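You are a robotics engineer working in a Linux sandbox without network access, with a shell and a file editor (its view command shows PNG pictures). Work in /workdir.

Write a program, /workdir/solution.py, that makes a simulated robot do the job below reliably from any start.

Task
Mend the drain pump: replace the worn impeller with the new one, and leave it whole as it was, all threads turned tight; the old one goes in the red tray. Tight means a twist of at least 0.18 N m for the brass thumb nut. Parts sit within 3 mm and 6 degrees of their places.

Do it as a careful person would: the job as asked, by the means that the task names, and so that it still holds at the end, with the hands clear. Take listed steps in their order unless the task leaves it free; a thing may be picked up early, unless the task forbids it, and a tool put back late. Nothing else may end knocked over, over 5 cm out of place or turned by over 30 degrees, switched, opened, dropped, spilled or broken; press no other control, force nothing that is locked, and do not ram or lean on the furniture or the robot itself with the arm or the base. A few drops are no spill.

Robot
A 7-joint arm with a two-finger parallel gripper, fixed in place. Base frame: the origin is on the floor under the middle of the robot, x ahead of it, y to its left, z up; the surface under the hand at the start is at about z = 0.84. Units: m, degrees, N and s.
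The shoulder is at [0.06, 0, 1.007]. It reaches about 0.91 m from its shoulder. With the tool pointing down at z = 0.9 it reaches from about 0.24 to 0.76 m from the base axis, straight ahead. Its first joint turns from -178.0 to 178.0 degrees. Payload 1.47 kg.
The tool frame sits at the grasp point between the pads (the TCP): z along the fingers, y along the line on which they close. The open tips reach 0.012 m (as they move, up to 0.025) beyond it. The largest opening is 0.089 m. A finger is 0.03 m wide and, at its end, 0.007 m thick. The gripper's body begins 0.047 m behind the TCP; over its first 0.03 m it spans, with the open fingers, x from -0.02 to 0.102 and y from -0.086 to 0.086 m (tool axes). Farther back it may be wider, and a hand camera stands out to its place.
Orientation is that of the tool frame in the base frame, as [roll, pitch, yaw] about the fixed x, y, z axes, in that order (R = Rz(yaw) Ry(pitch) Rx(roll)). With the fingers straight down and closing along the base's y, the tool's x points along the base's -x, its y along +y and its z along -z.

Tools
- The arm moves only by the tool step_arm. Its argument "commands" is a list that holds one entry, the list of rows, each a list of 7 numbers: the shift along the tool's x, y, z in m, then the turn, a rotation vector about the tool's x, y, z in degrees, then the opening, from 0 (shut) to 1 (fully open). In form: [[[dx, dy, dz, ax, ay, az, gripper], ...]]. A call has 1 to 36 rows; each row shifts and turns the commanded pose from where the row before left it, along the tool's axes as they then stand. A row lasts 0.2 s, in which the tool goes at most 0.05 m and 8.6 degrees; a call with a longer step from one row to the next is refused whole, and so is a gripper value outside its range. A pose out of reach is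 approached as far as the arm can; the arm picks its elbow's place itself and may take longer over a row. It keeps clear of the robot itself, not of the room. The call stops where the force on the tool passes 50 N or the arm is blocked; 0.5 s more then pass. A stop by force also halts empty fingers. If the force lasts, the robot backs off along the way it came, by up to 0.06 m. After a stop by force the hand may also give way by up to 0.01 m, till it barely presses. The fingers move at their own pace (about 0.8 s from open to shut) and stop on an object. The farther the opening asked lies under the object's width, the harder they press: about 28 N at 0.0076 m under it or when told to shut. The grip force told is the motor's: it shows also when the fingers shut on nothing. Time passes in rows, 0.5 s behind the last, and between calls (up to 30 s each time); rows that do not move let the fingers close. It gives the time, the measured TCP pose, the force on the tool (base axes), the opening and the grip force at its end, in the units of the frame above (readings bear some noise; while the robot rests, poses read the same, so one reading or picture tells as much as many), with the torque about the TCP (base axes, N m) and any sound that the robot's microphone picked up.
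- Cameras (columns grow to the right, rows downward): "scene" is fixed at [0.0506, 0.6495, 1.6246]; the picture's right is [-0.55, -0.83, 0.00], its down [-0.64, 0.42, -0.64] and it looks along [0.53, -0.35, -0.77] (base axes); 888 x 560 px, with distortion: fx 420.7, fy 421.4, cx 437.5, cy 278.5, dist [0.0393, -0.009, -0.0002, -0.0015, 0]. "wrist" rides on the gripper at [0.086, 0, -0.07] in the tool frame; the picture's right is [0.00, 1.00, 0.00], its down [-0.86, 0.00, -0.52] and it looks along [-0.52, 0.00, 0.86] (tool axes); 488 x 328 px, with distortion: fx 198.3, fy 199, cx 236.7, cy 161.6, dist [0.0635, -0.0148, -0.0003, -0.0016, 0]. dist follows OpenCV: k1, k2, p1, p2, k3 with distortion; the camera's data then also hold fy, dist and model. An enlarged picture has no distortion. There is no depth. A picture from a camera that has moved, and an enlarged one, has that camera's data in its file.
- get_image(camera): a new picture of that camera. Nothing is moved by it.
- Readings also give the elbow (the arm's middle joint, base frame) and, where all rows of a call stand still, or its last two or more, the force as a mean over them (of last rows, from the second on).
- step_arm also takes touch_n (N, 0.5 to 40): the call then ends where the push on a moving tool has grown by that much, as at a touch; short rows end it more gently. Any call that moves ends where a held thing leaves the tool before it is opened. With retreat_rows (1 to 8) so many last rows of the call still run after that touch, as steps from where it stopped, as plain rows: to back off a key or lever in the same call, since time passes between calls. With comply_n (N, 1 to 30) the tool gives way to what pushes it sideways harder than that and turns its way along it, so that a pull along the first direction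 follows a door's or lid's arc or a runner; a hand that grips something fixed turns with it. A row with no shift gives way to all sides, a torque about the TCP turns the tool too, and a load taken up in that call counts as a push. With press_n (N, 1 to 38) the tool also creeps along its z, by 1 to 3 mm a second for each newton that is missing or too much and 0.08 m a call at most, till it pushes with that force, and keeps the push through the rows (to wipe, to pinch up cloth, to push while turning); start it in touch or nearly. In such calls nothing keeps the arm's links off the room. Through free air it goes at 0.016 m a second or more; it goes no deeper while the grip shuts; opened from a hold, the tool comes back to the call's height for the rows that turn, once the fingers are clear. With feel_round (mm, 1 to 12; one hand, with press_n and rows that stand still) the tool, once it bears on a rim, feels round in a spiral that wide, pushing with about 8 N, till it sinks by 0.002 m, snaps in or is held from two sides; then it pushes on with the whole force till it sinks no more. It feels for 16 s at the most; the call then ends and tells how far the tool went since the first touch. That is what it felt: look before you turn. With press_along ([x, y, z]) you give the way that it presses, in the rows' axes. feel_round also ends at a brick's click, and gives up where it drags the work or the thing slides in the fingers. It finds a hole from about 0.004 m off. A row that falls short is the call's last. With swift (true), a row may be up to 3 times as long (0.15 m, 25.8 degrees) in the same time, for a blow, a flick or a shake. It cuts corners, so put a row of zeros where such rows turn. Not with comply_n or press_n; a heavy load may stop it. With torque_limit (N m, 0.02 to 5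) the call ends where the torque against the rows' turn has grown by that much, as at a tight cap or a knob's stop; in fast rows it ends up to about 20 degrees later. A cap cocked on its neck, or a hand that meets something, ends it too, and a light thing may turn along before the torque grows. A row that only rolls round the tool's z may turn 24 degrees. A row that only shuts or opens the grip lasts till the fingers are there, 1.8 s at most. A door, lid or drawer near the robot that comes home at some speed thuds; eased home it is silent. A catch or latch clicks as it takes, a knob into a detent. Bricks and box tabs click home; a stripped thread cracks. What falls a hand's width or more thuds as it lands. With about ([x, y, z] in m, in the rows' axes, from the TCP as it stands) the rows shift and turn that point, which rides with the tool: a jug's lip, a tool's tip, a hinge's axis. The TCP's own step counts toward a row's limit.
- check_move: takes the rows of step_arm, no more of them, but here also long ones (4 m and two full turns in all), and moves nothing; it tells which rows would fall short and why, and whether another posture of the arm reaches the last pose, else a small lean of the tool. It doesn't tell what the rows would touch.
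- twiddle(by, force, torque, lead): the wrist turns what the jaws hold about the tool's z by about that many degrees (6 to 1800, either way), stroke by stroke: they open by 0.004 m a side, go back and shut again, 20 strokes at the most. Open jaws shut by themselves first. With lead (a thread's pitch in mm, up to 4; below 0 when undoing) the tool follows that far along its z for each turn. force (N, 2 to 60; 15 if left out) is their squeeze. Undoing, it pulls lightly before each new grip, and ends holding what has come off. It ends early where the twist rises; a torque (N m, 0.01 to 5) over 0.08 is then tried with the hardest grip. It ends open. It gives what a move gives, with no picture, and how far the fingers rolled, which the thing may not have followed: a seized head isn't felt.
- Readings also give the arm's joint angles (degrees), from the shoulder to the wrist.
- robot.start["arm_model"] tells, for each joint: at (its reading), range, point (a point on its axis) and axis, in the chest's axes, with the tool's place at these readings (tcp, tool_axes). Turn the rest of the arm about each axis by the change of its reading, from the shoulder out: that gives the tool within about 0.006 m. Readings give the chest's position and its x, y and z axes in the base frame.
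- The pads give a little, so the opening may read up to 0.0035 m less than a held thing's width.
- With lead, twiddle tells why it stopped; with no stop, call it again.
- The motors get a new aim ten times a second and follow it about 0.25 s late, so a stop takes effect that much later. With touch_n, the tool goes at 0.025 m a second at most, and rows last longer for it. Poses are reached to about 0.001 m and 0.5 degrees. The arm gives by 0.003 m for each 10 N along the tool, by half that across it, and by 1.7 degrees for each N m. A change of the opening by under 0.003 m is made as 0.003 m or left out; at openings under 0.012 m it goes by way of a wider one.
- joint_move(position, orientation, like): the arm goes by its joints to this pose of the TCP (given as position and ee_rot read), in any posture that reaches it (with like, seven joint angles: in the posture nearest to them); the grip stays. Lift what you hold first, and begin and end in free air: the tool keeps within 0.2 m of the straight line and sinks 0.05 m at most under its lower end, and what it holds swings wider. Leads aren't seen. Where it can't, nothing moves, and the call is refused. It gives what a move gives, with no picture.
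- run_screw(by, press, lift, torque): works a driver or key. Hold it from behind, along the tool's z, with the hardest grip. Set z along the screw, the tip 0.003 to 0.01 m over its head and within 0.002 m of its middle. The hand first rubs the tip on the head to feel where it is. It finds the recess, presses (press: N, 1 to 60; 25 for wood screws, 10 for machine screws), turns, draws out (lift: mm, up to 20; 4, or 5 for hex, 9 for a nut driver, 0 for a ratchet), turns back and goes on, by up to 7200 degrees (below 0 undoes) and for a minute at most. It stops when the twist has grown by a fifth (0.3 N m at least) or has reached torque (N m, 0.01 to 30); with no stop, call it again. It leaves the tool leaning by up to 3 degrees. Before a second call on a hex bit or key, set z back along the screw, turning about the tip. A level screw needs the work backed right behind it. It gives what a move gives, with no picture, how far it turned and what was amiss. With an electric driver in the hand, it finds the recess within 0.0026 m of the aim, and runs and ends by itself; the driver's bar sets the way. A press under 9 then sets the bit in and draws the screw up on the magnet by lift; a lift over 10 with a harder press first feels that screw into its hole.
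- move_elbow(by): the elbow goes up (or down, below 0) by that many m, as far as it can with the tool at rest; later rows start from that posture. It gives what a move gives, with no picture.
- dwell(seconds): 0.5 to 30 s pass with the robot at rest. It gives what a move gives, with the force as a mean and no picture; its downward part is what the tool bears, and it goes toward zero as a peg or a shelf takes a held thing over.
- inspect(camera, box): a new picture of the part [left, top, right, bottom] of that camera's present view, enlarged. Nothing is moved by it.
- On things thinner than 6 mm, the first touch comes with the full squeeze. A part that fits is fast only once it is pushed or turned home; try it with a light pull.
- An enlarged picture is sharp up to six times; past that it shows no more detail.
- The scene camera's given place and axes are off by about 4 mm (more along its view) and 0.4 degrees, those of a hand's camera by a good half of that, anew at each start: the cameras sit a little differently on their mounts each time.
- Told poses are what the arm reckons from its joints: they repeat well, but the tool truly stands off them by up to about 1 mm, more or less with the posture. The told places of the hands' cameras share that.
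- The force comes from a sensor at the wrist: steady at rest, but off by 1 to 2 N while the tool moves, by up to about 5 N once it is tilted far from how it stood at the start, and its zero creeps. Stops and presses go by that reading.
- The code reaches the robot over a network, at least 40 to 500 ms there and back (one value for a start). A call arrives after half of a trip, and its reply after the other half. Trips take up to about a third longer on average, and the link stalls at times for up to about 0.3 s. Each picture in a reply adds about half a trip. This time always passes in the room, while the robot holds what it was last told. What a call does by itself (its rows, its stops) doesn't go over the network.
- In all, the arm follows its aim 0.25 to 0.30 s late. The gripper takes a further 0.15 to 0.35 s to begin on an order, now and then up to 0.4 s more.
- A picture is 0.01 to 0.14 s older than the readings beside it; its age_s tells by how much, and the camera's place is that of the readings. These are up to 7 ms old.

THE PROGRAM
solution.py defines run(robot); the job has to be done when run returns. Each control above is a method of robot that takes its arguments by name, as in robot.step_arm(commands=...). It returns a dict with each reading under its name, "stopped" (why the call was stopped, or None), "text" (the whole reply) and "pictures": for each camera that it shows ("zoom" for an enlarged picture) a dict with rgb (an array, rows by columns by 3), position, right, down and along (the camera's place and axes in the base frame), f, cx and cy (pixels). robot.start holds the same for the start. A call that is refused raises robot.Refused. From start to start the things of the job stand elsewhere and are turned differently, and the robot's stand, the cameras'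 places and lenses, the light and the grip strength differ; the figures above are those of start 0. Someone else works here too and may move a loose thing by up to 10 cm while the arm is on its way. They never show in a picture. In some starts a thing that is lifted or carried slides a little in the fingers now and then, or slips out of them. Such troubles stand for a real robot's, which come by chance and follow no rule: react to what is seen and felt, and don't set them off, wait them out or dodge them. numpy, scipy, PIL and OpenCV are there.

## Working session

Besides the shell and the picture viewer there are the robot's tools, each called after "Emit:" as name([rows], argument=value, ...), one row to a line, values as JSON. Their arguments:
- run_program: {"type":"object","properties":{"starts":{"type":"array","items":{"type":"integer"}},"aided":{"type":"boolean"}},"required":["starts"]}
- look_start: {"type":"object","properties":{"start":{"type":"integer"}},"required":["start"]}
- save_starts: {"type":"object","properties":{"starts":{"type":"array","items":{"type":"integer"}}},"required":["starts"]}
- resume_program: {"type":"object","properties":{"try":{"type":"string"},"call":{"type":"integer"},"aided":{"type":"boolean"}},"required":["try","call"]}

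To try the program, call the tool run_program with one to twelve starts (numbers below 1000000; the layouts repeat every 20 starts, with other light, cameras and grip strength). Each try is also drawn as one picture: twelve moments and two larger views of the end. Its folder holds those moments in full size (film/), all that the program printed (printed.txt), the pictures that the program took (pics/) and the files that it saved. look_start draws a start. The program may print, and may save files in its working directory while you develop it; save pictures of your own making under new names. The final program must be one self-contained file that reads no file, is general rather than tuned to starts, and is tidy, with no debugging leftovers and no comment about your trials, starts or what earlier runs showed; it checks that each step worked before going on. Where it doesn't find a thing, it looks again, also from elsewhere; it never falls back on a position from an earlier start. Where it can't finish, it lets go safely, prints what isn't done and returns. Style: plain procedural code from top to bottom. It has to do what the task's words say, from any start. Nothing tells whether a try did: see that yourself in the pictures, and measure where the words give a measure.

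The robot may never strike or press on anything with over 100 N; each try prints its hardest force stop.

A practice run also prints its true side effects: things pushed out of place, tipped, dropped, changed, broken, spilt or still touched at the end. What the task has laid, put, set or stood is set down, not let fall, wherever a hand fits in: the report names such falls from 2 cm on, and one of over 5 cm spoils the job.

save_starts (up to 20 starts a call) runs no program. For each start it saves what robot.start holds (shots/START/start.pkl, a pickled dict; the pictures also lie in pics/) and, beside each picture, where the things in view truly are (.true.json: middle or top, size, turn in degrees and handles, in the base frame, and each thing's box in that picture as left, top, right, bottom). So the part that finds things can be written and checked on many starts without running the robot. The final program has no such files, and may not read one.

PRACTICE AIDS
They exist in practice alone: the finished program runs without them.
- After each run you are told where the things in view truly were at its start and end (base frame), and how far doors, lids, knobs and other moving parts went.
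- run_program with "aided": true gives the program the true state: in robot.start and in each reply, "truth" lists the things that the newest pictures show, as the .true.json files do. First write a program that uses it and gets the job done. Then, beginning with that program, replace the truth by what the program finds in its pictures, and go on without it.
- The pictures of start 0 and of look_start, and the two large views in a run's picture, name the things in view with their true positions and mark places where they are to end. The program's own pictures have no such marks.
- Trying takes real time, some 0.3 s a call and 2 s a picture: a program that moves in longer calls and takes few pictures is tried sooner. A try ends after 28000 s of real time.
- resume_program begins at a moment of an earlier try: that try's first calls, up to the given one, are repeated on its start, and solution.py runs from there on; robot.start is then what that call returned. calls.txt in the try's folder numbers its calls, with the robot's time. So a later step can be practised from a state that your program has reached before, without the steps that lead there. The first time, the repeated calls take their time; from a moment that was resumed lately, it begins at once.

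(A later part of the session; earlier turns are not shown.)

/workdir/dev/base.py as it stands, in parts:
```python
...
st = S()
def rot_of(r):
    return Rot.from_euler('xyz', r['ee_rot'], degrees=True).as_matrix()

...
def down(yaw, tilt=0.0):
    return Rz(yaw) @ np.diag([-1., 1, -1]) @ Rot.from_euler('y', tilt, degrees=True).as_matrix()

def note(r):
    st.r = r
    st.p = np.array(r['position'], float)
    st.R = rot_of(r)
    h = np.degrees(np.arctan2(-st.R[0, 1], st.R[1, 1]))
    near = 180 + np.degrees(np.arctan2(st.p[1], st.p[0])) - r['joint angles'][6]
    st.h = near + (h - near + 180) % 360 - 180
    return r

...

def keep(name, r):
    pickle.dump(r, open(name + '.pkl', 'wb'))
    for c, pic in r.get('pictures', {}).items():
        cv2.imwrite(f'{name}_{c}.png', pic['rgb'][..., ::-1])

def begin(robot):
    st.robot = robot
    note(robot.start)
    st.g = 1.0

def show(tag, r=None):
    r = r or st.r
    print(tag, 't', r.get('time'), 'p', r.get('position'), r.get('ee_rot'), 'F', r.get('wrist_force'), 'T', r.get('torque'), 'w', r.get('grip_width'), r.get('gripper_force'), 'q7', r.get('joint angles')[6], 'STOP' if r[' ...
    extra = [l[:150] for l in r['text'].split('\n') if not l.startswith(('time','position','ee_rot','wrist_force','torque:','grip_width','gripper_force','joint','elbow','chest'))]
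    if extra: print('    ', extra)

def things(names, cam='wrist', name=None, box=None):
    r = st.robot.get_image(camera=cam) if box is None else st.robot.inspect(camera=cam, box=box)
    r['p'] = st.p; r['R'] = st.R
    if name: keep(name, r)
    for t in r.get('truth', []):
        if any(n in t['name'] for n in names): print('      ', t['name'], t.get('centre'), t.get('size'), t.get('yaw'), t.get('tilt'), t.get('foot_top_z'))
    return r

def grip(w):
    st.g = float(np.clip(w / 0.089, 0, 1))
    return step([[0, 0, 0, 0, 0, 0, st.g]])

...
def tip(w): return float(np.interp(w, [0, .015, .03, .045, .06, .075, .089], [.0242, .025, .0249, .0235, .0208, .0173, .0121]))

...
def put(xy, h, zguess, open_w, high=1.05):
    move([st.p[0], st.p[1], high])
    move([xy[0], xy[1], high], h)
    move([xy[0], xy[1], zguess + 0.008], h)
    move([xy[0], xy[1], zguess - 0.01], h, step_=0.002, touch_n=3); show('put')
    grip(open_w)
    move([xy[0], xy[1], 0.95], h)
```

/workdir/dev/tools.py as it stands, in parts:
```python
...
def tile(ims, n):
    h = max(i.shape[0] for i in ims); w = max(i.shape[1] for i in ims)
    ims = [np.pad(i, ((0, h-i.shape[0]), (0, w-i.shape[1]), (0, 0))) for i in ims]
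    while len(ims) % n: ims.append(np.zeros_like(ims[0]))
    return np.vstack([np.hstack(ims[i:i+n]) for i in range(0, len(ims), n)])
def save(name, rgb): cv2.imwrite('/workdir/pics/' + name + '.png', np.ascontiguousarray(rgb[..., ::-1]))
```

Emit:
run_program(starts=[1,5,13,16], aided=true)

```text
start 1: the program ran to its end; ended at 57 s after 44 calls; force stops 0; side effects: none; picture: runs/008_start1/film.png
truly, at the start (base frame, m): new impeller middle [0.51, 0.37, 0.852], turned -70.0 degrees; red pump gasket middle [0.53, 0.17, 0.921], turned -90.0 degrees; grey pump chamber middle [0.53, 0.168, 0.937], turned -90.0 degrees; cream wear plate middle [0.53, 0.17, 0.954], turned -90.0 degrees; blue pump cover middle [0.53, 0.17, 0.97], turned -90.0 degrees; brass thumb nut middle [0.53, 0.218, 0.973], turned -90.0 degrees; brass thumb nut middle [0.53, 0.122, 0.973], turned -90.0 degrees; pump scrap top [0.526, -0.025, 0.844], turned -99.0 degrees; drain pump motor middle [0.53, 0.17, 0.905], turned -90.0 degrees
truly, at the end (base frame, m): new impeller middle [0.51, 0.37, 0.852], turned -70.0 degrees; red pump gasket middle [0.53, 0.17, 0.921], turned -90.0 degrees; grey pump chamber middle [0.53, 0.168, 0.937], turned -90.0 degrees; cream wear plate middle [0.53, 0.17, 0.954], turned -90.0 degrees; blue pump cover middle [0.53, 0.17, 0.97], turned -90.0 degrees; brass thumb nut middle [0.53, 0.218, 0.973], turned -90.0 degrees; brass thumb nut middle [0.53, 0.122, 0.973], turned -90.0 degrees; pump scrap top [0.526, -0.025, 0.844], turned -99.0 degrees; drain pump motor middle [0.53, 0.17, 0.905], turned -90.0 degrees; red tray middle [0.526, -0.025, 0.852], turned -99.0 degrees; green spares tray middle [0.51, 0.37, 0.847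], turned -90.0 degrees; drain pump leaflet middle [0.855, 0.072, 0.973], turned -90.0 degrees; sponge middle [0.78, 0.35, 0.856]; spray bottle trigger middle [0.9, 0.334, 1.065], turned to -0.0 degrees (shut 0.0, open 20.0); spray bottle middle [0.9, 0.37, 0.975], turned 90.0 degrees
truly, parts that move: spray bottle trigger turns from 0 (shut) to 20 (open) degrees: -0 at the start, -0 to -0 on the way, -0 at the end
-0.3, 76.4, -70.2]
[0.85 0.49 0.17] err [-0.09 -0.67  0.22] [-180.0, 0.0, 90.1] [12.0, 2.3, 7.9, 101.2, -0.3, 76.5, -70.2]
[-0.13  0.59  0.8 ] err [-0.66 -0.16  0.73] [-180.0, 0.0, 90.1] [11.9, 2.4, 7.9, 101.3, -0.3, 76.3, -70.2]
[0.8  0.58 0.16] err [-0.46 -0.04  0.17] [-180.0, 0.0, 90.1] [12.0, 2.6, 7.9, 101.1, -0.3, 76.4, -70.1]
[-0.88 -0.    0.48] err [ 0.21 -0.04 -0.21] [-180.0, 0.0, 90.1] [12.0, 2.6, 7.9, 101.1, -0.3, 76.4, -70.1]
[-0.46  0.14  0.15] err [-0.33 -0.08  0.14] [-180.0, 0.0, 90.1] [11.9, 2.5, 7.8, 101.1, -0.3, 76.3, -70.3]
[ 0.23 -0.39 -0.22] err [-0.15 -0.59  0.06] [-180.0, 0.0, 90.1] [11.9, 2.4, 7.9, 101.3, -0.3, 76.3, -70.2]
[-0.1  -0.27  0.41] err [-0.15 -0.42  0.65] [-180.0, 0.0, 90.1] [11.9, 2.4, 7.9, 101.5, -0.3, 76.2, -70.2]
[-0.38  0.25 -0.2 ] err [ 0.23 -0.57  0.75] [-180.0, 0.0, 90.1] [11.9, 2.4, 7.9, 101.4, -0.3, 76.2, -70.2]
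[0.37 0.31 0.15] err [-0.14 -0.88  0.6 ] [-180.0, 0.0, 90.1] [11.9, 2.4, 7.9, 101.4, -0.3, 76.2, -70.2]
[-0.48  0.01  0.15] err [-0.26  0.01  0.25] [-180.0, 0.0, 90.1] [11.9, 2.5, 7.8, 101.3, -0.3, 76.2, -70.3]
[0.3 0.  0. ] err [-0.46 -0.09  0.35] [-180.0, 0.0, 90.1] [11.9, 2.5, 7.8, 101.3, -0.3, 76.2, -70.3]
[0.3 0.  0. ] err [-0.76  0.01  0.35] [-180.0, 0.0, 90.1] [11.9, 2.5, 7.8, 101.3, -0.3, 76.2, -70.3]
[0.3 0.  0. ] err [-0.76 -0.89  0.45] [-180.0, 0.0, 90.1] [11.9, 2.4, 7.9, 101.5, -0.3, 76.2, -70.2]
[0.3 0.  0. ] err [ 0.14 -0.49  0.25] [-180.0, 0.0, 90.1] [12.0, 2.6, 7.9, 101.3, -0.3, 76.2, -70.1]
[0.3 0.  0. ] err [-0.46 -0.29  0.25] [-180.0, 0.0, 90.1] [12.0, 2.6, 7.9, 101.2, -0.3, 76.2, -70.2]
[0.3 0.  0. ] err [-0.76 -0.39  0.25] [-180.0, 0.0, 90.1] [12.0, 2.6, 7.9, 101.3, -0.3, 76.2, -70.2]
[0.3 0.  0. ] err [-1.06 -0.39  0.25] [-180.0, 0.0, 90.1] [12.0, 2.6, 7.9, 101.2, -0.3, 76.2, -70.2]
[0.3 0.  0. ] err [-0.16 -0.78  0.25] [-180.0, 0.0, 90.1] [12.0, 2.6, 8.0, 101.2, -0.3, 76.2, -70.0]
[0.  0.  0.4] err [-0.56 -0.48  0.55] [-180.0, 0.0, 90.1] [12.0, 2.6, 8.0, 101.9, -0.3, 75.5, -70.0]
[0.  0.  0.4] err [-0.36 -0.48 -0.25] [-180.0, 0.0, 90.1] [12.0, 2.6, 8.0, 102.4, -0.3, 75.0, -70.0]
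[ 0.   0.  -0.4] err [-0.26 -0.48  0.25] [-180.0, 0.0, 90.1] [12.0, 2.6, 8.0, 101.9, -0.3, 75.5, -70.0]
[ 0.   0.  -0.4] err [-0.56 -0.38  0.05] [-180.0, 0.0, 90.1] [12.0, 2.6, 8.0, 101.2, -0.3, 76.2, -70.1]
[0.  0.  0.4] err [-0.46 -0.68  0.75] [-180.0, 0.0, 90.1] [12.0, 2.6, 8.0, 101.9, -0.3, 75.5, -70.1]
[0.  0.  0.4] err [-0.66 -0.68 -0.45] [-180.0, 0.0, 90.1] [12.0, 2.6, 8.0, 102.4, -0.3, 75.0, -70.1]

start 5: the program ran to its end; ended at 54 s after 44 calls; force stops 0; side effects: none; picture: runs/008_start5/film.png
truly, at the start (base frame, m): new impeller middle [0.622, -0.17, 0.852], turned -115.0 degrees; red pump gasket middle [0.495, -0.325, 0.921], turned -135.0 degrees; grey pump chamber middle [0.493, -0.327, 0.937], turned -135.0 degrees; cream wear plate middle [0.495, -0.325, 0.954], turned -135.0 degrees; blue pump cover middle [0.495, -0.325, 0.97], turned -135.0 degrees; brass thumb nut middle [0.529, -0.291, 0.973], turned -135.0 degrees; brass thumb nut middle [0.461, -0.359, 0.973], turned -135.0 degrees; pump scrap top [0.352, -0.442, 0.844], turned -135.0 degrees; green spares tray middle [0.622, -0.17, 0.847], turned -135.0 degrees; drain pump motor middle [0.495, -0.325, 0.905], turned -135.0 degrees
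truly, at the end (base frame, m): red pump gasket middle [0.495, -0.325, 0.921], turned -135.0 degrees; grey pump chamber middle [0.493, -0.327, 0.937], turned -135.0 degrees; cream wear plate middle [0.495, -0.325, 0.954], turned -135.0 degrees; blue pump cover middle [0.495, -0.325, 0.97], turned -135.0 degrees; brass thumb nut middle [0.529, -0.291, 0.973], turned -135.0 degrees; brass thumb nut middle [0.461, -0.359, 0.973], turned -135.0 degrees; pump scrap top [0.352, -0.442, 0.844], turned -135.0 degrees; drain pump motor middle [0.495, -0.325, 0.905], turned -135.0 degrees; red tray middle [0.352, -0.442, 0.852], turned -135.0 degrees; green spares tray middle [0.622, -0.17, 0.847], turned -135.0 degrees; drain pump leaflet middle [0.655, -0.624, 0.973], turned -135.0 degrees; sponge middle [0.799, -0.375, 0.856]; press stud middle [0.778, -0.184, 0.842], turned 45.0 degrees; press stud middle [0.803, -0.159, 0.842], turned 45.0 degrees; press stud middle [0.827, -0.135, 0.842], turned 45.0 degrees; spray bottle middle [0.898, -0.446, 0.975], turned 45.0 degrees
0.37  0.33] [-179.9, -0.1, 45.1] [-40.2, 11.3, 3.4, 90.1, -0.5, 78.7, -81.8]
[-0.13  0.59  0.8 ] err [-0.33 -0.22 -0.67] [-179.9, -0.1, 45.1] [-40.2, 11.3, 3.4, 90.1, -0.5, 78.7, -81.8]
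[0.8  0.58 0.16] err [-0.   -0.51  0.27] [-179.9, -0.1, 45.1] [-40.1, 11.3, 3.4, 90.2, -0.5, 78.5, -81.7]
[-0.88 -0.    0.48] err [-0.54  0.05 -0.21] [-179.9, -0.1, 45.0] [-40.2, 11.4, 3.3, 90.1, -0.5, 78.6, -81.8]
[-0.46  0.14  0.15] err [ 0.06 -0.09 -0.36] [-179.9, -0.1, 45.1] [-40.2, 11.4, 3.4, 90.1, -0.5, 78.6, -81.8]
[ 0.23 -0.39 -0.22] err [-0.17  0.3  -0.14] [-179.9, -0.1, 45.1] [-40.2, 11.4, 3.4, 90.1, -0.5, 78.6, -81.8]
[-0.1  -0.27  0.41] err [-0.63 -0.28 -0.55] [-179.9, -0.1, 45.0] [-40.2, 11.3, 3.3, 90.3, -0.5, 78.5, -81.9]
[-0.38  0.25 -0.2 ] err [ 0.1  -0.32 -0.25] [-179.9, -0.1, 45.1] [-40.2, 11.3, 3.3, 90.3, -0.5, 78.5, -81.9]
[0.37 0.31 0.15] err [-0.26 -0.62 -0.4 ] [-179.9, -0.1, 45.1] [-40.2, 11.3, 3.3, 90.3, -0.5, 78.5, -81.9]
[-0.48  0.01  0.15] err [ 0.22 -0.63 -0.54] [-179.9, -0.1, 45.1] [-40.2, 11.3, 3.3, 90.3, -0.5, 78.5, -81.9]
[0.3 0.  0. ] err [-0.08 -0.63 -0.54] [-179.9, -0.1, 45.1] [-40.2, 11.3, 3.3, 90.3, -0.5, 78.5, -81.9]
[0.3 0.  0. ] err [-0.38 -0.63 -0.54] [-179.9, -0.1, 45.1] [-40.2, 11.3, 3.3, 90.3, -0.5, 78.5, -81.9]
[0.3 0.  0. ] err [-0.68 -0.63 -0.54] [-179.9, -0.1, 45.1] [-40.2, 11.3, 3.3, 90.3, -0.5, 78.5, -81.9]
[0.3 0.  0. ] err [-0.98 -0.63 -0.54] [-179.9, -0.1, 45.1] [-40.2, 11.3, 3.3, 90.3, -0.5, 78.5, -81.9]
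[0.3 0.  0. ] err [-0.16 -0.06 -0.34] [-179.9, -0.1, 45.1] [-40.1, 11.4, 3.4, 90.1, -0.5, 78.5, -81.7]
[0.3 0.  0. ] err [-0.6  -0.06 -0.34] [-179.9, -0.1, 45.1] [-40.1, 11.4, 3.4, 90.2, -0.5, 78.5, -81.7]
[0.3 0.  0. ] err [-0.9  -0.06 -0.34] [-179.9, -0.1, 45.1] [-40.1, 11.4, 3.4, 90.2, -0.5, 78.5, -81.7]
[0.3 0.  0. ] err [-0.21  0.22 -0.64] [-179.9, -0.1, 45.1] [-40.0, 11.5, 3.4, 90.0, -0.6, 78.5, -81.6]
[0.  0.  0.4] err [-0.07 -0.05 -0.14] [-179.9, -0.1, 45.1] [-40.0, 11.5, 3.4, 90.8, -0.5, 77.8, -81.6]
[0.  0.  0.4] err [-0.15  0.03  0.06] [-179.9, -0.1, 45.1] [-40.0, 11.5, 3.4, 91.5, -0.5, 77.1, -81.6]
[ 0.   0.  -0.4] err [-0.07 -0.19 -0.24] [-179.9, -0.1, 45.1] [-40.0, 11.4, 3.4, 90.8, -0.5, 77.8, -81.6]
[ 0.   0.  -0.4] err [-0.14  0.01 -0.44] [-179.9, -0.1, 45.1] [-40.0, 11.5, 3.3, 90.1, -0.5, 78.5, -81.6]
[0.  0.  0.4] err [-0.   -0.26 -0.14] [-179.9, -0.1, 45.1] [-39.9, 11.4, 3.3, 90.8, -0.5, 77.8, -81.6]
[0.  0.  0.4] err [-0.08 -0.05  0.06] [-179.9, -0.1, 45.1] [-39.9, 11.4, 3.3, 91.5, -0.5, 77.1, -81.6]

start 13: the program ran to its end; ended at 54 s after 44 calls; force stops 0; side effects: none; picture: runs/008_start13/film.png
truly, at the start (base frame, m): new impeller middle [0.61, 0.27, 0.852], turned -70.0 degrees; red pump gasket middle [0.63, 0.07, 0.921], turned -90.0 degrees; grey pump chamber middle [0.63, 0.068, 0.937], turned -90.0 degrees; cream wear plate middle [0.63, 0.07, 0.954], turned -90.0 degrees; blue pump cover middle [0.63, 0.07, 0.97], turned -90.0 degrees; brass thumb nut middle [0.63, 0.118, 0.973], turned -90.0 degrees; brass thumb nut middle [0.63, 0.022, 0.973], turned -90.0 degrees; pump scrap top [0.622, -0.125, 0.844], turned -81.0 degrees; drain pump motor middle [0.63, 0.07, 0.905], turned -90.0 degrees
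truly, at the end (base frame, m): new impeller middle [0.61, 0.27, 0.852], turned -70.0 degrees; red pump gasket middle [0.63, 0.07, 0.921], turned -90.0 degrees; grey pump chamber middle [0.63, 0.068, 0.937], turned -90.0 degrees; cream wear plate middle [0.63, 0.07, 0.954], turned -90.0 degrees; blue pump cover middle [0.63, 0.07, 0.97], turned -90.0 degrees; brass thumb nut middle [0.63, 0.118, 0.973], turned -90.0 degrees; brass thumb nut middle [0.63, 0.022, 0.973], turned -90.0 degrees; pump scrap top [0.622, -0.125, 0.844], turned -81.0 degrees; drain pump motor middle [0.63, 0.07, 0.905], turned -90.0 degrees; red tray middle [0.622, -0.125, 0.852], turned -81.0 degrees; green spares tray middle [0.61, 0.27, 0.847], turned -90.0 degrees; drain pump leaflet middle [0.955, -0.028, 0.973], turned -90.0 degrees; sponge middle [0.88, 0.25, 0.856]; press stud middle [0.73, 0.37, 0.842], turned 90.0 degrees; press stud middle [0.73, 0.405, 0.842], turned 90.0 degrees; spray bottle trigger middle [1.0, 0.234, 1.065], turned to -0.0 degrees (shut 0.0, open 20.0)
truly, parts that move: spray bottle trigger turns from 0 (shut) to 20 (open) degrees: -0 at the start, -0 to -0 on the way, -0 at the end
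 0.49 0.17] err [-0.91 -0.47 -0.52] [179.8, -0.2, 90.1] [-2.8, 17.8, 11.6, 81.6, -3.4, 80.8, -81.3]
[-0.13  0.59  0.8 ] err [-0.09 -0.17 -0.21] [179.8, -0.2, 90.0] [-2.8, 18.0, 11.6, 81.4, -3.4, 80.7, -81.2]
[0.8  0.58 0.16] err [-0.49  0.35 -0.47] [179.8, -0.2, 90.0] [-2.7, 18.2, 11.6, 81.1, -3.5, 80.8, -81.1]
[-0.88 -0.    0.48] err [-1.12  0.15  0.15] [179.8, -0.2, 90.0] [-2.8, 18.1, 11.6, 81.5, -3.4, 80.6, -81.3]
[-0.46  0.14  0.15] err [-0.56  0.01  0.1 ] [179.8, -0.2, 90.0] [-2.8, 18.1, 11.6, 81.5, -3.4, 80.6, -81.3]
[ 0.23 -0.39 -0.22] err [-0.79  0.4   0.31] [179.8, -0.2, 90.0] [-2.8, 18.1, 11.6, 81.5, -3.4, 80.6, -81.3]
[-0.1  -0.27  0.41] err [-0.69  0.67 -0.09] [179.8, -0.2, 90.0] [-2.8, 18.1, 11.6, 81.5, -3.4, 80.6, -81.3]
[-0.38  0.25 -0.2 ] err [-0.3   0.42  0.11] [179.8, -0.2, 90.0] [-2.8, 18.1, 11.6, 81.5, -3.4, 80.6, -81.3]
[0.37 0.31 0.15] err [-0.67  0.11 -0.04] [179.8, -0.2, 90.0] [-2.8, 18.1, 11.6, 81.5, -3.4, 80.6, -81.3]
[-0.48  0.01  0.15] err [-0.19  0.1  -0.19] [179.8, -0.2, 90.0] [-2.8, 18.1, 11.6, 81.5, -3.4, 80.6, -81.3]
[0.3 0.  0. ] err [-0.49  0.1  -0.19] [179.8, -0.2, 90.0] [-2.8, 18.1, 11.6, 81.5, -3.4, 80.6, -81.3]
[0.3 0.  0. ] err [-0.79  0.1  -0.19] [179.8, -0.2, 90.0] [-2.8, 18.1, 11.6, 81.5, -3.4, 80.6, -81.3]
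[0.3 0.  0. ] err [-1.09  0.1  -0.19] [179.8, -0.2, 90.0] [-2.8, 18.1, 11.6, 81.5, -3.4, 80.6, -81.3]
[0.3 0.  0. ] err [-1.39  0.1  -0.19] [179.8, -0.2, 90.0] [-2.8, 18.1, 11.6, 81.5, -3.4, 80.6, -81.3]
[0.3 0.  0. ] err [-0.69  0.2  -0.28] [179.8, -0.2, 90.0] [-2.7, 18.2, 11.6, 81.4, -3.5, 80.6, -81.2]
[0.3 0.  0. ] err [-0.99  0.2  -0.08] [179.8, -0.2, 90.0] [-2.7, 18.2, 11.6, 81.4, -3.5, 80.6, -81.2]
[0.3 0.  0. ] err [-1.29  0.2  -0.18] [179.8, -0.2, 90.0] [-2.7, 18.2, 11.6, 81.4, -3.5, 80.6, -81.2]
[0.3 0.  0. ] err [-0.49 -0.39 -0.18] [179.8, -0.2, 90.1] [-2.7, 18.1, 11.7, 81.5, -3.5, 80.6, -81.1]
[0.  0.  0.4] err [-0.61 -0.11  0.12] [179.8, -0.2, 90.0] [-2.7, 18.0, 11.7, 82.3, -3.5, 79.8, -81.1]
[0.  0.  0.4] err [-1.12 -0.13  0.22] [179.8, -0.2, 90.0] [-2.8, 18.0, 11.6, 83.0, -3.5, 79.1, -81.1]
[ 0.   0.  -0.4] err [-1.01 -0.41  0.22] [179.8, -0.2, 90.0] [-2.8, 18.0, 11.6, 82.3, -3.5, 79.8, -81.1]
[ 0.   0.  -0.4] err [-0.89 -0.2  -0.08] [179.8, -0.2, 90.0] [-2.7, 18.1, 11.7, 81.5, -3.5, 80.5, -81.1]
[0.  0.  0.4] err [-1.1  -0.41 -0.68] [179.8, -0.2, 90.0] [-2.8, 18.0, 11.6, 82.2, -3.5, 79.9, -81.1]
[0.  0.  0.4] err [-1.12 -0.32 -0.58] [179.8, -0.2, 90.0] [-2.8, 18.0, 11.6, 82.9, -3.4, 79.2, -81.1]

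start 16: the program ran to its end; ended at 54 s after 44 calls; force stops 0; side effects: none; picture: runs/008_start16/film.png
truly, at the start (base frame, m): new impeller middle [0.56, 0.42, 0.852], turned -70.0 degrees; red pump gasket middle [0.58, 0.22, 0.921], turned -90.0 degrees; grey pump chamber middle [0.58, 0.218, 0.937], turned -90.0 degrees; cream wear plate middle [0.58, 0.22, 0.954], turned -90.0 degrees; blue pump cover middle [0.58, 0.22, 0.97], turned -90.0 degrees; brass thumb nut middle [0.58, 0.268, 0.973], turned -90.0 degrees; brass thumb nut middle [0.58, 0.172, 0.973], turned -90.0 degrees; pump scrap top [0.535, 0.012, 0.844], turned -99.0 degrees; red tray middle [0.535, 0.012, 0.852], turned -99.0 degrees; drain pump motor middle [0.58, 0.22, 0.905], turned -90.0 degrees; laundry card middle [0.53, -0.31, 0.84], turned -90.0 degrees
truly, at the end (base frame, m): new impeller middle [0.56, 0.42, 0.852], turned -70.0 degrees; red pump gasket middle [0.58, 0.22, 0.921], turned -90.0 degrees; grey pump chamber middle [0.58, 0.218, 0.937], turned -90.0 degrees; cream wear plate middle [0.58, 0.22, 0.954], turned -90.0 degrees; blue pump cover middle [0.58, 0.22, 0.97], turned -90.0 degrees; brass thumb nut middle [0.58, 0.268, 0.973], turned -90.0 degrees; brass thumb nut middle [0.58, 0.172, 0.973], turned -90.0 degrees; pump scrap top [0.535, 0.012, 0.844], turned -99.0 degrees; drain pump motor middle [0.58, 0.22, 0.905], turned -90.0 degrees; green spares tray middle [0.56, 0.42, 0.847], turned -90.0 degrees; red tray middle [0.535, 0.012, 0.852], turned -99.0 degrees; drain pump leaflet middle [0.905, 0.122, 0.973], turned -90.0 degrees; sponge middle [0.83, 0.4, 0.856]
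1, -3.7, 80.4, -64.5]
[0.85 0.49 0.17] err [-0.32 -0.14 -0.76] [179.9, 0.4, 89.7] [13.0, 15.8, 12.0, 84.1, -3.7, 80.4, -64.6]
[-0.13  0.59  0.8 ] err [ 0.02  0.57 -0.35] [179.9, 0.4, 89.7] [13.0, 16.2, 12.0, 83.9, -3.8, 80.4, -64.5]
[0.8  0.58 0.16] err [-0.08  0.88 -0.51] [179.9, 0.4, 89.7] [13.1, 16.4, 12.0, 83.6, -3.8, 80.4, -64.5]
[-0.88 -0.    0.48] err [0.2  0.08 0.01] [179.9, 0.4, 89.7] [13.0, 16.2, 12.0, 84.1, -3.8, 80.2, -64.5]
[-0.46  0.14  0.15] err [-0.84  0.35 -0.33] [179.9, 0.4, 89.7] [12.9, 16.1, 11.9, 84.1, -3.8, 80.2, -64.7]
[ 0.23 -0.39 -0.22] err [-0.77  0.64 -0.11] [179.9, 0.4, 89.7] [12.9, 16.1, 11.9, 84.1, -3.8, 80.2, -64.7]
[-0.1  -0.27  0.41] err [ 0.23  0.11 -0.43] [179.9, 0.4, 89.7] [13.0, 16.0, 12.0, 84.3, -3.7, 80.1, -64.6]
[-0.38  0.25 -0.2 ] err [-0.28  0.85 -0.12] [179.9, 0.4, 89.7] [12.9, 16.1, 11.9, 84.1, -3.8, 80.2, -64.7]
[0.37 0.31 0.15] err [-0.55  0.55 -0.47] [179.9, 0.4, 89.7] [12.9, 16.1, 11.9, 84.2, -3.8, 80.2, -64.7]
[-0.48  0.01  0.15] err [-0.08  0.54 -0.62] [179.9, 0.4, 89.7] [12.9, 16.1, 11.9, 84.1, -3.8, 80.2, -64.7]
[0.3 0.  0. ] err [-0.37  0.54 -0.52] [179.9, 0.4, 89.7] [12.9, 16.1, 11.9, 84.2, -3.8, 80.2, -64.7]
[0.3 0.  0. ] err [-0.67  0.54 -0.52] [179.9, 0.4, 89.7] [12.9, 16.1, 11.9, 84.2, -3.8, 80.2, -64.7]
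[0.3 0.  0. ] err [-0.17  0.94 -0.42] [179.9, 0.4, 89.7] [13.0, 16.3, 11.9, 83.9, -3.8, 80.2, -64.6]
[0.3 0.  0. ] err [-0.47  0.94 -0.52] [179.9, 0.4, 89.7] [13.0, 16.3, 11.9, 83.9, -3.8, 80.2, -64.6]
[0.3 0.  0. ] err [ 0.02 -0.37 -0.53] [179.9, 0.4, 89.7] [13.0, 16.2, 12.0, 84.1, -3.8, 80.2, -64.5]
[0.3 0.  0. ] err [-0.38 -0.27 -0.53] [179.9, 0.4, 89.7] [13.0, 16.2, 12.0, 84.1, -3.8, 80.2, -64.5]
[0.3 0.  0. ] err [ 0.03  0.63 -0.53] [179.9, 0.4, 89.7] [13.1, 16.4, 12.0, 83.8, -3.8, 80.2, -64.4]
[0.3 0.  0. ] err [-0.47  0.63 -0.53] [179.9, 0.4, 89.7] [13.1, 16.3, 12.0, 83.8, -3.8, 80.2, -64.4]
[0.  0.  0.4] err [-0.04  0.63 -0.33] [179.9, 0.4, 89.7] [13.1, 16.3, 12.0, 84.6, -3.8, 79.5, -64.4]
[0.  0.  0.4] err [-0.02  0.42 -0.03] [179.9, 0.4, 89.7] [13.0, 16.3, 12.0, 85.3, -3.8, 78.8, -64.4]
[ 0.   0.  -0.4] err [ 0.06  0.43 -0.23] [179.9, 0.4, 89.7] [13.1, 16.3, 12.0, 84.5, -3.8, 79.6, -64.4]
[ 0.   0.  -0.4] err [ 0.03  0.33 -0.44] [179.9, 0.4, 89.7] [13.1, 16.3, 12.0, 83.9, -3.8, 80.2, -64.4]
[0.  0.  0.4] err [ 0.06  0.53 -0.13] [179.9, 0.4, 89.7] [13.1, 16.3, 12.0, 84.6, -3.8, 79.5, -64.4]
[0.  0.  0.4] err [-0.22  0.42 -0.13] [179.9, 0.4, 89.7] [13.0, 16.3, 12.0, 85.3, -3.8, 78.8, -64.4]
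```

```bash
cd /workdir/runs; ls -la --time-style=full-iso 0{08,09,10,11}*/{v0.pkl,printed.txt} | cut -c30-120
```

```text
98 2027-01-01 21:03:58.402304707 +0000 008_start1/printed.txt
64 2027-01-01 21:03:14.061573884 +0000 008_start1/v0.pkl
31 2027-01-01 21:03:56.302304619 +0000 008_start13/printed.txt
37 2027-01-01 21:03:13.610909461 +0000 008_start13/v0.pkl
90 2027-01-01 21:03:55.599486924 +0000 008_start16/printed.txt
37 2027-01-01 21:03:12.126386900 +0000 008_start16/v0.pkl
68 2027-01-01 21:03:55.147033840 +0000 008_start5/printed.txt
37 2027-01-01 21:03:12.538326154 +0000 008_start5/v0.pklls: cannot access '009*/v0.pkl': No such file or directory
ls: cannot access '009*/printed.txt': No such file or directory
ls: cannot access '010*/v0.pkl': No such file or directory
ls: cannot access '010*/printed.txt': No such file or directory
ls: cannot access '011*/v0.pkl': No such file or directory
ls: cannot access '011*/printed.txt': No such file or directory
```

```bash
cd /workdir && python3 - <<'EOF'
s=open('dev/base.py').read()
a=s.index('def note(r):'); b=s.index('def keep(')
s=s[:a]+'''def note(r, reset=True):
    st.r = r
    st.p = np.array(r['position'], float)
    st.R = rot_of(r)
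    h = np.degrees(np.arctan2(-st.R[0, 1], st.R[1, 1]))
    near = 180 + np.degrees(np.arctan2(st.p[1], st.p[0])) - r['joint angles'][6]
    st.h = near + (h - near + 180) % 360 - 180
    if reset: st.cp, st.cR = st.p.copy(), st.R.copy()
    h = np.degrees(np.arctan2(-st.cR[0, 1], st.cR[1, 1]))
    st.ch = near + (h - near + 180) % 360 - 180
    return r

def rows_to(p1, h1, tilt=0.0, step=0.04):
    p0, R0, h0 = st.cp, st.cR, st.ch
    lean = Rot.from_matrix(down(h0).T @ R0).as_rotvec()
    goal = np.radians([0, tilt, 0])
    n = int(max(1, np.ceil(np.linalg.norm(p1 - p0) / step), np.ceil(np.hypot(h1 - h0, np.degrees(np.linalg.norm(goal - lean))) / 8.0)))
    rows, Ra = [], R0
    for i in range(1, n + 1):
        Rb = down(h0 + (h1 - h0) * i / n) @ Rot.from_rotvec(lean + (goal - lean) * i / n).as_matrix()
        rows.append([*(Ra.T @ (p1 - p0) / n), *np.degrees(Rot.from_matrix(Ra.T @ Rb).as_rotvec()), st.g])
        Ra = Rb
    return [[float(v) for v in r] for r in rows]

def step(rows, **kw):
    for i in range(0, len(rows), 36):
        part = rows[i:i+36]
        r = st.robot.step_arm(commands=[part], **kw)
        for row in part:
            st.cp = st.cp + st.cR @ row[:3]
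            st.cR = st.cR @ Rot.from_rotvec(row[3:6], degrees=True).as_matrix()
        off = bool(r['stopped']) or 'out of reach' in r['text'] or 'press_n' in kw or 'comply_n' in kw
        note(r, off)
        if r['stopped']: break
    return r

def move(p, h=None, tilt=0.0, step_=0.04, **kw):
    return step(rows_to(np.array(p, float), st.ch if h is None else h, tilt, step_), **kw)

def settle(p, h, tol=0.0004):
    p = np.array(p, float)
    move(p, h)
    for i in range(6):
        e = p - st.p
        w = Rot.from_matrix(st.R.T @ down(h)).as_rotvec(degrees=True)
        if np.linalg.norm(e[:2]) < tol and abs(e[2]) < 2 * tol and np.linalg.norm(w) < 0.25: break
        step([[*map(float, st.R.T @ e * 0.7), *map(float, w * 0.7), st.g]])
    st.cp, st.cR = p, down(h)
    st.ch = h
    return i

'''+s[b:]
open('dev/base.py','w').write(s)
EOF
cat > dev/e1.py <<'EOF'
ALL = ['cover', 'plate', 'chamber', 'gasket', 'cap', 'impeller']
def lift_off(name, w, ztip, zbot, open_w, dest):
    c = [0.58, 0.17]
    grip(open_w)
    move([*c, 1.04], 90)
    things(ALL[:0], name=name + '_a', box=[147, 85, 327, 235])
    n = settle([*c, ztip + tip(w) + 0.0], 90); show(name + ' at %d' % n)
    grip(0.0); show('shut')
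    things([], name=name + '_b', box=[107, 60, 367, 300])
    move([*c, st.cp[2] + 0.05], 90, step_=0.004, touch_n=15); show('lift')
    things([name], name=name + '_c', box=[107, 60, 367, 300])
    put(dest, 90, 0.84 + ztip + tip(w) - zbot, open_w, high=1.04)
    things([name], name=name + '_d', box=[107, 60, 367, 300])
    move([*dest, 1.04])

def run(robot):
    begin(robot)
    st.g = 0.036 / 0.089
    lift_off('cover', 0.022, 0.967, 0.957, 0.036, [0.44, 0.14])
    lift_off('plate', 0.058, 0.952, 0.951, 0.07, [0.35, 0.14])
    lift_off('chamber', 0.056, 0.933, 0.924, 0.07, [0.42, 0.30])
    grip(0.089)
    for h in (90, 180, 270):
        move([0.58, 0.17, 1.0], h)
        things(ALL if h == 90 else [], name=f'bare{h}', box=[177, 105, 297, 225])
    move([0.58, 0.17, 1.03], 180)
    things([], cam='scene', name='bare_scene', box=[430, 195, 530, 295])
EOF
cat dev/base.py dev/e1.py > solution.py; tail -3 runs/007_start0/calls.txt
```

```text
102 192.6 s step_arm
103 195.8 s step_arm
104 195.9 s get_image
```

Emit:
resume_program(try="runs/007_start0", call=103, aided=true)

```text
start 0: the program ran to its end; ended at 279 s after 66 calls; force stops 0; side effects: none; picture: runs/009_start0/film.png
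truly, at the start (base frame, m): new impeller middle [0.56, 0.37, 0.852], turned -70.0 degrees; red pump gasket middle [0.58, 0.17, 0.921], turned -90.0 degrees; grey pump chamber middle [0.58, 0.168, 0.937], turned -90.0 degrees; cream wear plate middle [0.58, 0.17, 0.954], turned -90.0 degrees; blue pump cover middle [0.58, 0.17, 0.97], turned -90.0 degrees; brass thumb nut middle [0.58, 0.218, 0.973], turned -90.0 degrees; brass thumb nut middle [0.58, 0.122, 0.973], turned -90.0 degrees; pump scrap top [0.543, -0.032, 0.844], turned -70.0 degrees; red tray middle [0.543, -0.032, 0.852], turned -70.0 degrees; laundry card middle [0.53, -0.36, 0.84], turned -90.0 degrees; bag sealer arm middle [0.78, -0.307, 0.999], turned to -0.0 degrees (shut 0.0, open 24.0); lid middle [0.871, -0.199, 1.019], turned 101.0 degrees; bag sealer middle [0.715, -0.335, 0.89], turned -90.0 degrees; drain pump motor middle [0.58, 0.17, 0.905], turned -90.0 degrees
truly, at the end (base frame, m): new impeller middle [0.56, 0.37, 0.852], turned -70.0 degrees; red pump gasket middle [0.58, 0.17, 0.921], turned -90.0 degrees; grey pump chamber middle [0.419, 0.298, 0.853], turned -90.0 degrees; cream wear plate middle [0.35, 0.14, 0.843], turned -90.0 degrees; blue pump cover middle [0.44, 0.14, 0.853], turned -90.0 degrees; yellow shaft cap middle [0.58, 0.17, 0.944], turned -90.0 degrees; brass thumb nut middle [0.38, 0.02, 0.85], turned 177.0 degrees; brass thumb nut middle [0.441, 0.019, 0.85], turned 178.0 degrees; worn impeller middle [0.58, 0.17, 0.929], turned -90.0 degrees; pump scrap top [0.543, -0.032, 0.844], turned -70.0 degrees; drain pump motor middle [0.58, 0.17, 0.905], turned -90.0 degrees; green spares tray middle [0.56, 0.37, 0.847], turned -90.0 degrees; red tray middle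 [0.543, -0.032, 0.852], turned -70.0 degrees; drain pump leaflet middle [0.905, 0.072, 0.973], turned -90.0 degrees; sponge middle [0.83, 0.35, 0.856]; press stud middle [0.68, 0.47, 0.842], turned 90.0 degrees
truly, parts that move: bag sealer arm turns from 0 (shut) to 24 (open) degrees: -0 at the start, -0 to -0 on the way, -0 at the end; spray bottle trigger turns from 0 (shut) to 20 (open) degrees: -0 at the start, -0 to -0 on the way, -0 at the end; stud press lever turns from 0 (shut) to 38 (open) degrees: -0 at the start, -0 to -0 on the way, -0 at the end
n the row's line, as far along as the tool got"]
       blue pump cover [0.44, 0.14, 0.853] [0.117, 0.054, 0.026] -90.0 0 [0.84, 0.866]
plate at 3 t 226.4 p [0.5803, 0.1699, 0.973] [180.0, 0.0, -90.0] F [-0.3, 0.2, 0.4] T [-0.03, -0.04, 0.0] w 0.07 0.1 q7 76.5 
shut t 228.6 p [0.5804, 0.1698, 0.9732] [180.0, 0.0, -90.0] F [-0.3, 0.1, 0.3] T [-0.01, -0.02, 0.0] w 0.058 27.8 q7 76.5 
     ['mean force: [-0.29, 0.13, 0.43]']
lift t 232.1 p [0.5799, 0.1701, 1.0223] [180.0, 0.0, -90.0] F [-0.3, 0.0, -0.3] T [-0.01, -0.02, 0.01] w 0.058 27.5 q7 78.5 
       cream wear plate [0.58, 0.17, 1.004] [0.12, 0.058, 0.006] -90.0 1 [1.0, 1.007]
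put t 238.9 p [0.3502, 0.1396, 0.8618] [180.0, 0.0, -90.0] F [-0.3, 0.1, 0.8] T [-0.02, 0.01, 0.0] w 0.058 27.7 q7 59.8 STOP
     ["stopped in row 6: the force on the tool changed by as much as was asked; the commanded pose now lies on the row's line, as far along as the tool got"]
       cream wear plate [0.35, 0.14, 0.843] [0.12, 0.058, 0.006] -90.0 0 [0.84, 0.846]
chamber at 0 t 247.4 p [0.5798, 0.1701, 0.9539] [-180.0, 0.1, -90.1] F [-0.7, 0.5, 0.4] T [-0.07, -0.1, 0.0] w 0.07 0.1 q7 68.6 
shut t 249.4 p [0.5797, 0.1704, 0.9544] [179.9, 0.0, -89.8] F [-0.3, -0.1, 0.4] T [-0.04, -0.02, 0.01] w 0.056 28.1 q7 68.4 
     ['mean force: [-0.27, 0.17, 0.42]']
lift t 252.9 p [0.5794, 0.1705, 1.0043] [180.0, 0.0, -89.8] F [-0.3, 0.2, -0.1] T [-0.03, -0.03, 0.0] w 0.056 27.6 q7 70.2 
       grey pump chamber [0.58, 0.168, 0.987] [0.117, 0.056, 0.027] -90.0 0 [0.973, 1.001]
put t 259.6 p [0.4192, 0.3, 0.8703] [179.9, 0.0, -89.8] F [-0.2, 0.1, 0.6] T [-0.02, -0.02, 0.01] w 0.056 27.6 q7 80.9 STOP
     ["stopped in row 6: the force on the tool changed by as much as was asked; the commanded pose now lies on the row's line, as far along as the tool got"]
       grey pump chamber [0.419, 0.298, 0.853] [0.117, 0.056, 0.027] -90.0 0 [0.84, 0.867]
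       new impeller [0.56, 0.37, 0.852] [0.036, 0.036, 0.016] -70.0 0 [0.844, 0.86]
       red pump gasket [0.58, 0.17, 0.921] [0.12, 0.058, 0.006] -90.0 0 [0.918, 0.924]
       grey pump chamber [0.419, 0.298, 0.853] [0.117, 0.056, 0.027] -90.0 0 [0.84, 0.867]
       cream wear plate [0.35, 0.14, 0.843] [0.12, 0.058, 0.006] -90.0 0 [0.84, 0.846]
       blue pump cover [0.44, 0.14, 0.853] [0.117, 0.054, 0.026] -90.0 0 [0.84, 0.866]
       yellow shaft cap [0.58, 0.17, 0.944] [0.016, 0.016, 0.012] -90.0 0 [0.938, 0.95]
       worn impeller [0.58, 0.17, 0.929] [0.036, 0.036, 0.016] -90.0 0 [0.921, 0.937]
```

```bash
cd /workdir/runs; cut -c1-200 009_start0/printed.txt | head -22
```

```text
cover at 5 t 204.4 p [0.5798, 0.17, 0.9921] [-179.9, 0.1, -90.0] F [0.0, 0.1, 0.2] T [-0.03, 0.0, 0.0] w 0.036 0.0 q7 76.3 
shut t 205.7 p [0.5798, 0.1703, 0.9919] [180.0, 0.0, -90.0] F [-0.4, -0.1, 0.2] T [0.01, -0.03, 0.0] w 0.022 28.7 q7 76.3 
     ['mean force: [-0.27, 0.18, 0.24]']
lift t 209.2 p [0.5798, 0.1705, 1.0411] [-179.9, 0.0, -90.0] F [-0.1, 0.3, 0.0] T [-0.05, 0.0, 0.0] w 0.022 27.8 q7 78.4 
       blue pump cover [0.58, 0.17, 1.019] [0.117, 0.054, 0.026] -90.0 0 [1.006, 1.032]
put t 215.3 p [0.44, 0.1398, 0.8751] [180.0, 0.0, -90.0] F [-0.3, 0.0, 0.4] T [-0.04, -0.02, -0.01] w 0.022 27.4 q7 66.5 STOP
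     ["stopped in row 7: the force on the tool changed by as much as was asked; the commanded pose now lies on the row's line, as far along as the tool got"]
       blue pump cover [0.44, 0.14, 0.853] [0.117, 0.054, 0.026] -90.0 0 [0.84, 0.866]
plate at 3 t 226.4 p [0.5803, 0.1699, 0.973] [180.0, 0.0, -90.0] F [-0.3, 0.2, 0.4] T [-0.03, -0.04, 0.0] w 0.07 0.1 q7 76.5 
shut t 228.6 p [0.5804, 0.1698, 0.9732] [180.0, 0.0, -90.0] F [-0.3, 0.1, 0.3] T [-0.01, -0.02, 0.0] w 0.058 27.8 q7 76.5 
     ['mean force: [-0.29, 0.13, 0.43]']
lift t 232.1 p [0.5799, 0.1701, 1.0223] [180.0, 0.0, -90.0] F [-0.3, 0.0, -0.3] T [-0.01, -0.02, 0.01] w 0.058 27.5 q7 78.5 
       cream wear plate [0.58, 0.17, 1.004] [0.12, 0.058, 0.006] -90.0 1 [1.0, 1.007]
put t 238.9 p [0.3502, 0.1396, 0.8618] [180.0, 0.0, -90.0] F [-0.3, 0.1, 0.8] T [-0.02, 0.01, 0.0] w 0.058 27.7 q7 59.8 STOP
     ["stopped in row 6: the force on the tool changed by as much as was asked; the commanded pose now lies on the row's line, as far along as the tool got"]
       cream wear plate [0.35, 0.14, 0.843] [0.12, 0.058, 0.006] -90.0 0 [0.84, 0.846]
chamber at 0 t 247.4 p [0.5798, 0.1701, 0.9539] [-180.0, 0.1, -90.1] F [-0.7, 0.5, 0.4] T [-0.07, -0.1, 0.0] w 0.07 0.1 q7 68.6 
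shut t 249.4 p [0.5797, 0.1704, 0.9544] [179.9, 0.0, -89.8] F [-0.3, -0.1, 0.4] T [-0.04, -0.02, 0.01] w 0.056 28.1 q7 68.4 
     ['mean force: [-0.27, 0.17, 0.42]']
lift t 252.9 p [0.5794, 0.1705, 1.0043] [180.0, 0.0, -89.8] F [-0.3, 0.2, -0.1] T [-0.03, -0.03, 0.0] w 0.056 27.6 q7 70.2 
       grey pump chamber [0.58, 0.168, 0.987] [0.117, 0.056, 0.027] -90.0 0 [0.973, 1.001]
put t 259.6 p [0.4192, 0.3, 0.8703] [179.9, 0.0, -89.8] F [-0.2, 0.1, 0.6] T [-0.02, -0.02, 0.01] w 0.056 27.6 q7 80.9 STOP
```

```bash
cd /workdir/dev; cat >> tools.py <<'EOF'
def load(run, name):
    r = pickle.load(open(f'/workdir/runs/{run}/{name}.pkl', 'rb'))
    return list(r['pictures'].values())[0]
EOF
python3 -c "
from tools import *
R='009_start0'
save('t',tile([load(R,f'{n}_{k}')['rgb'] for n in ('cover','plate','chamber') for k in 'acd'],3))
save('t2',tile([cv2.resize(load(R,n)['rgb'],None,fx=1.5,fy=1.5,interpolation=cv2.INTER_CUBIC) for n in ('bare90','bare180','bare270')]+[load(R,'bare_scene')['rgb'][:492,100:832]],2))
"
```

```text
(no output)
```

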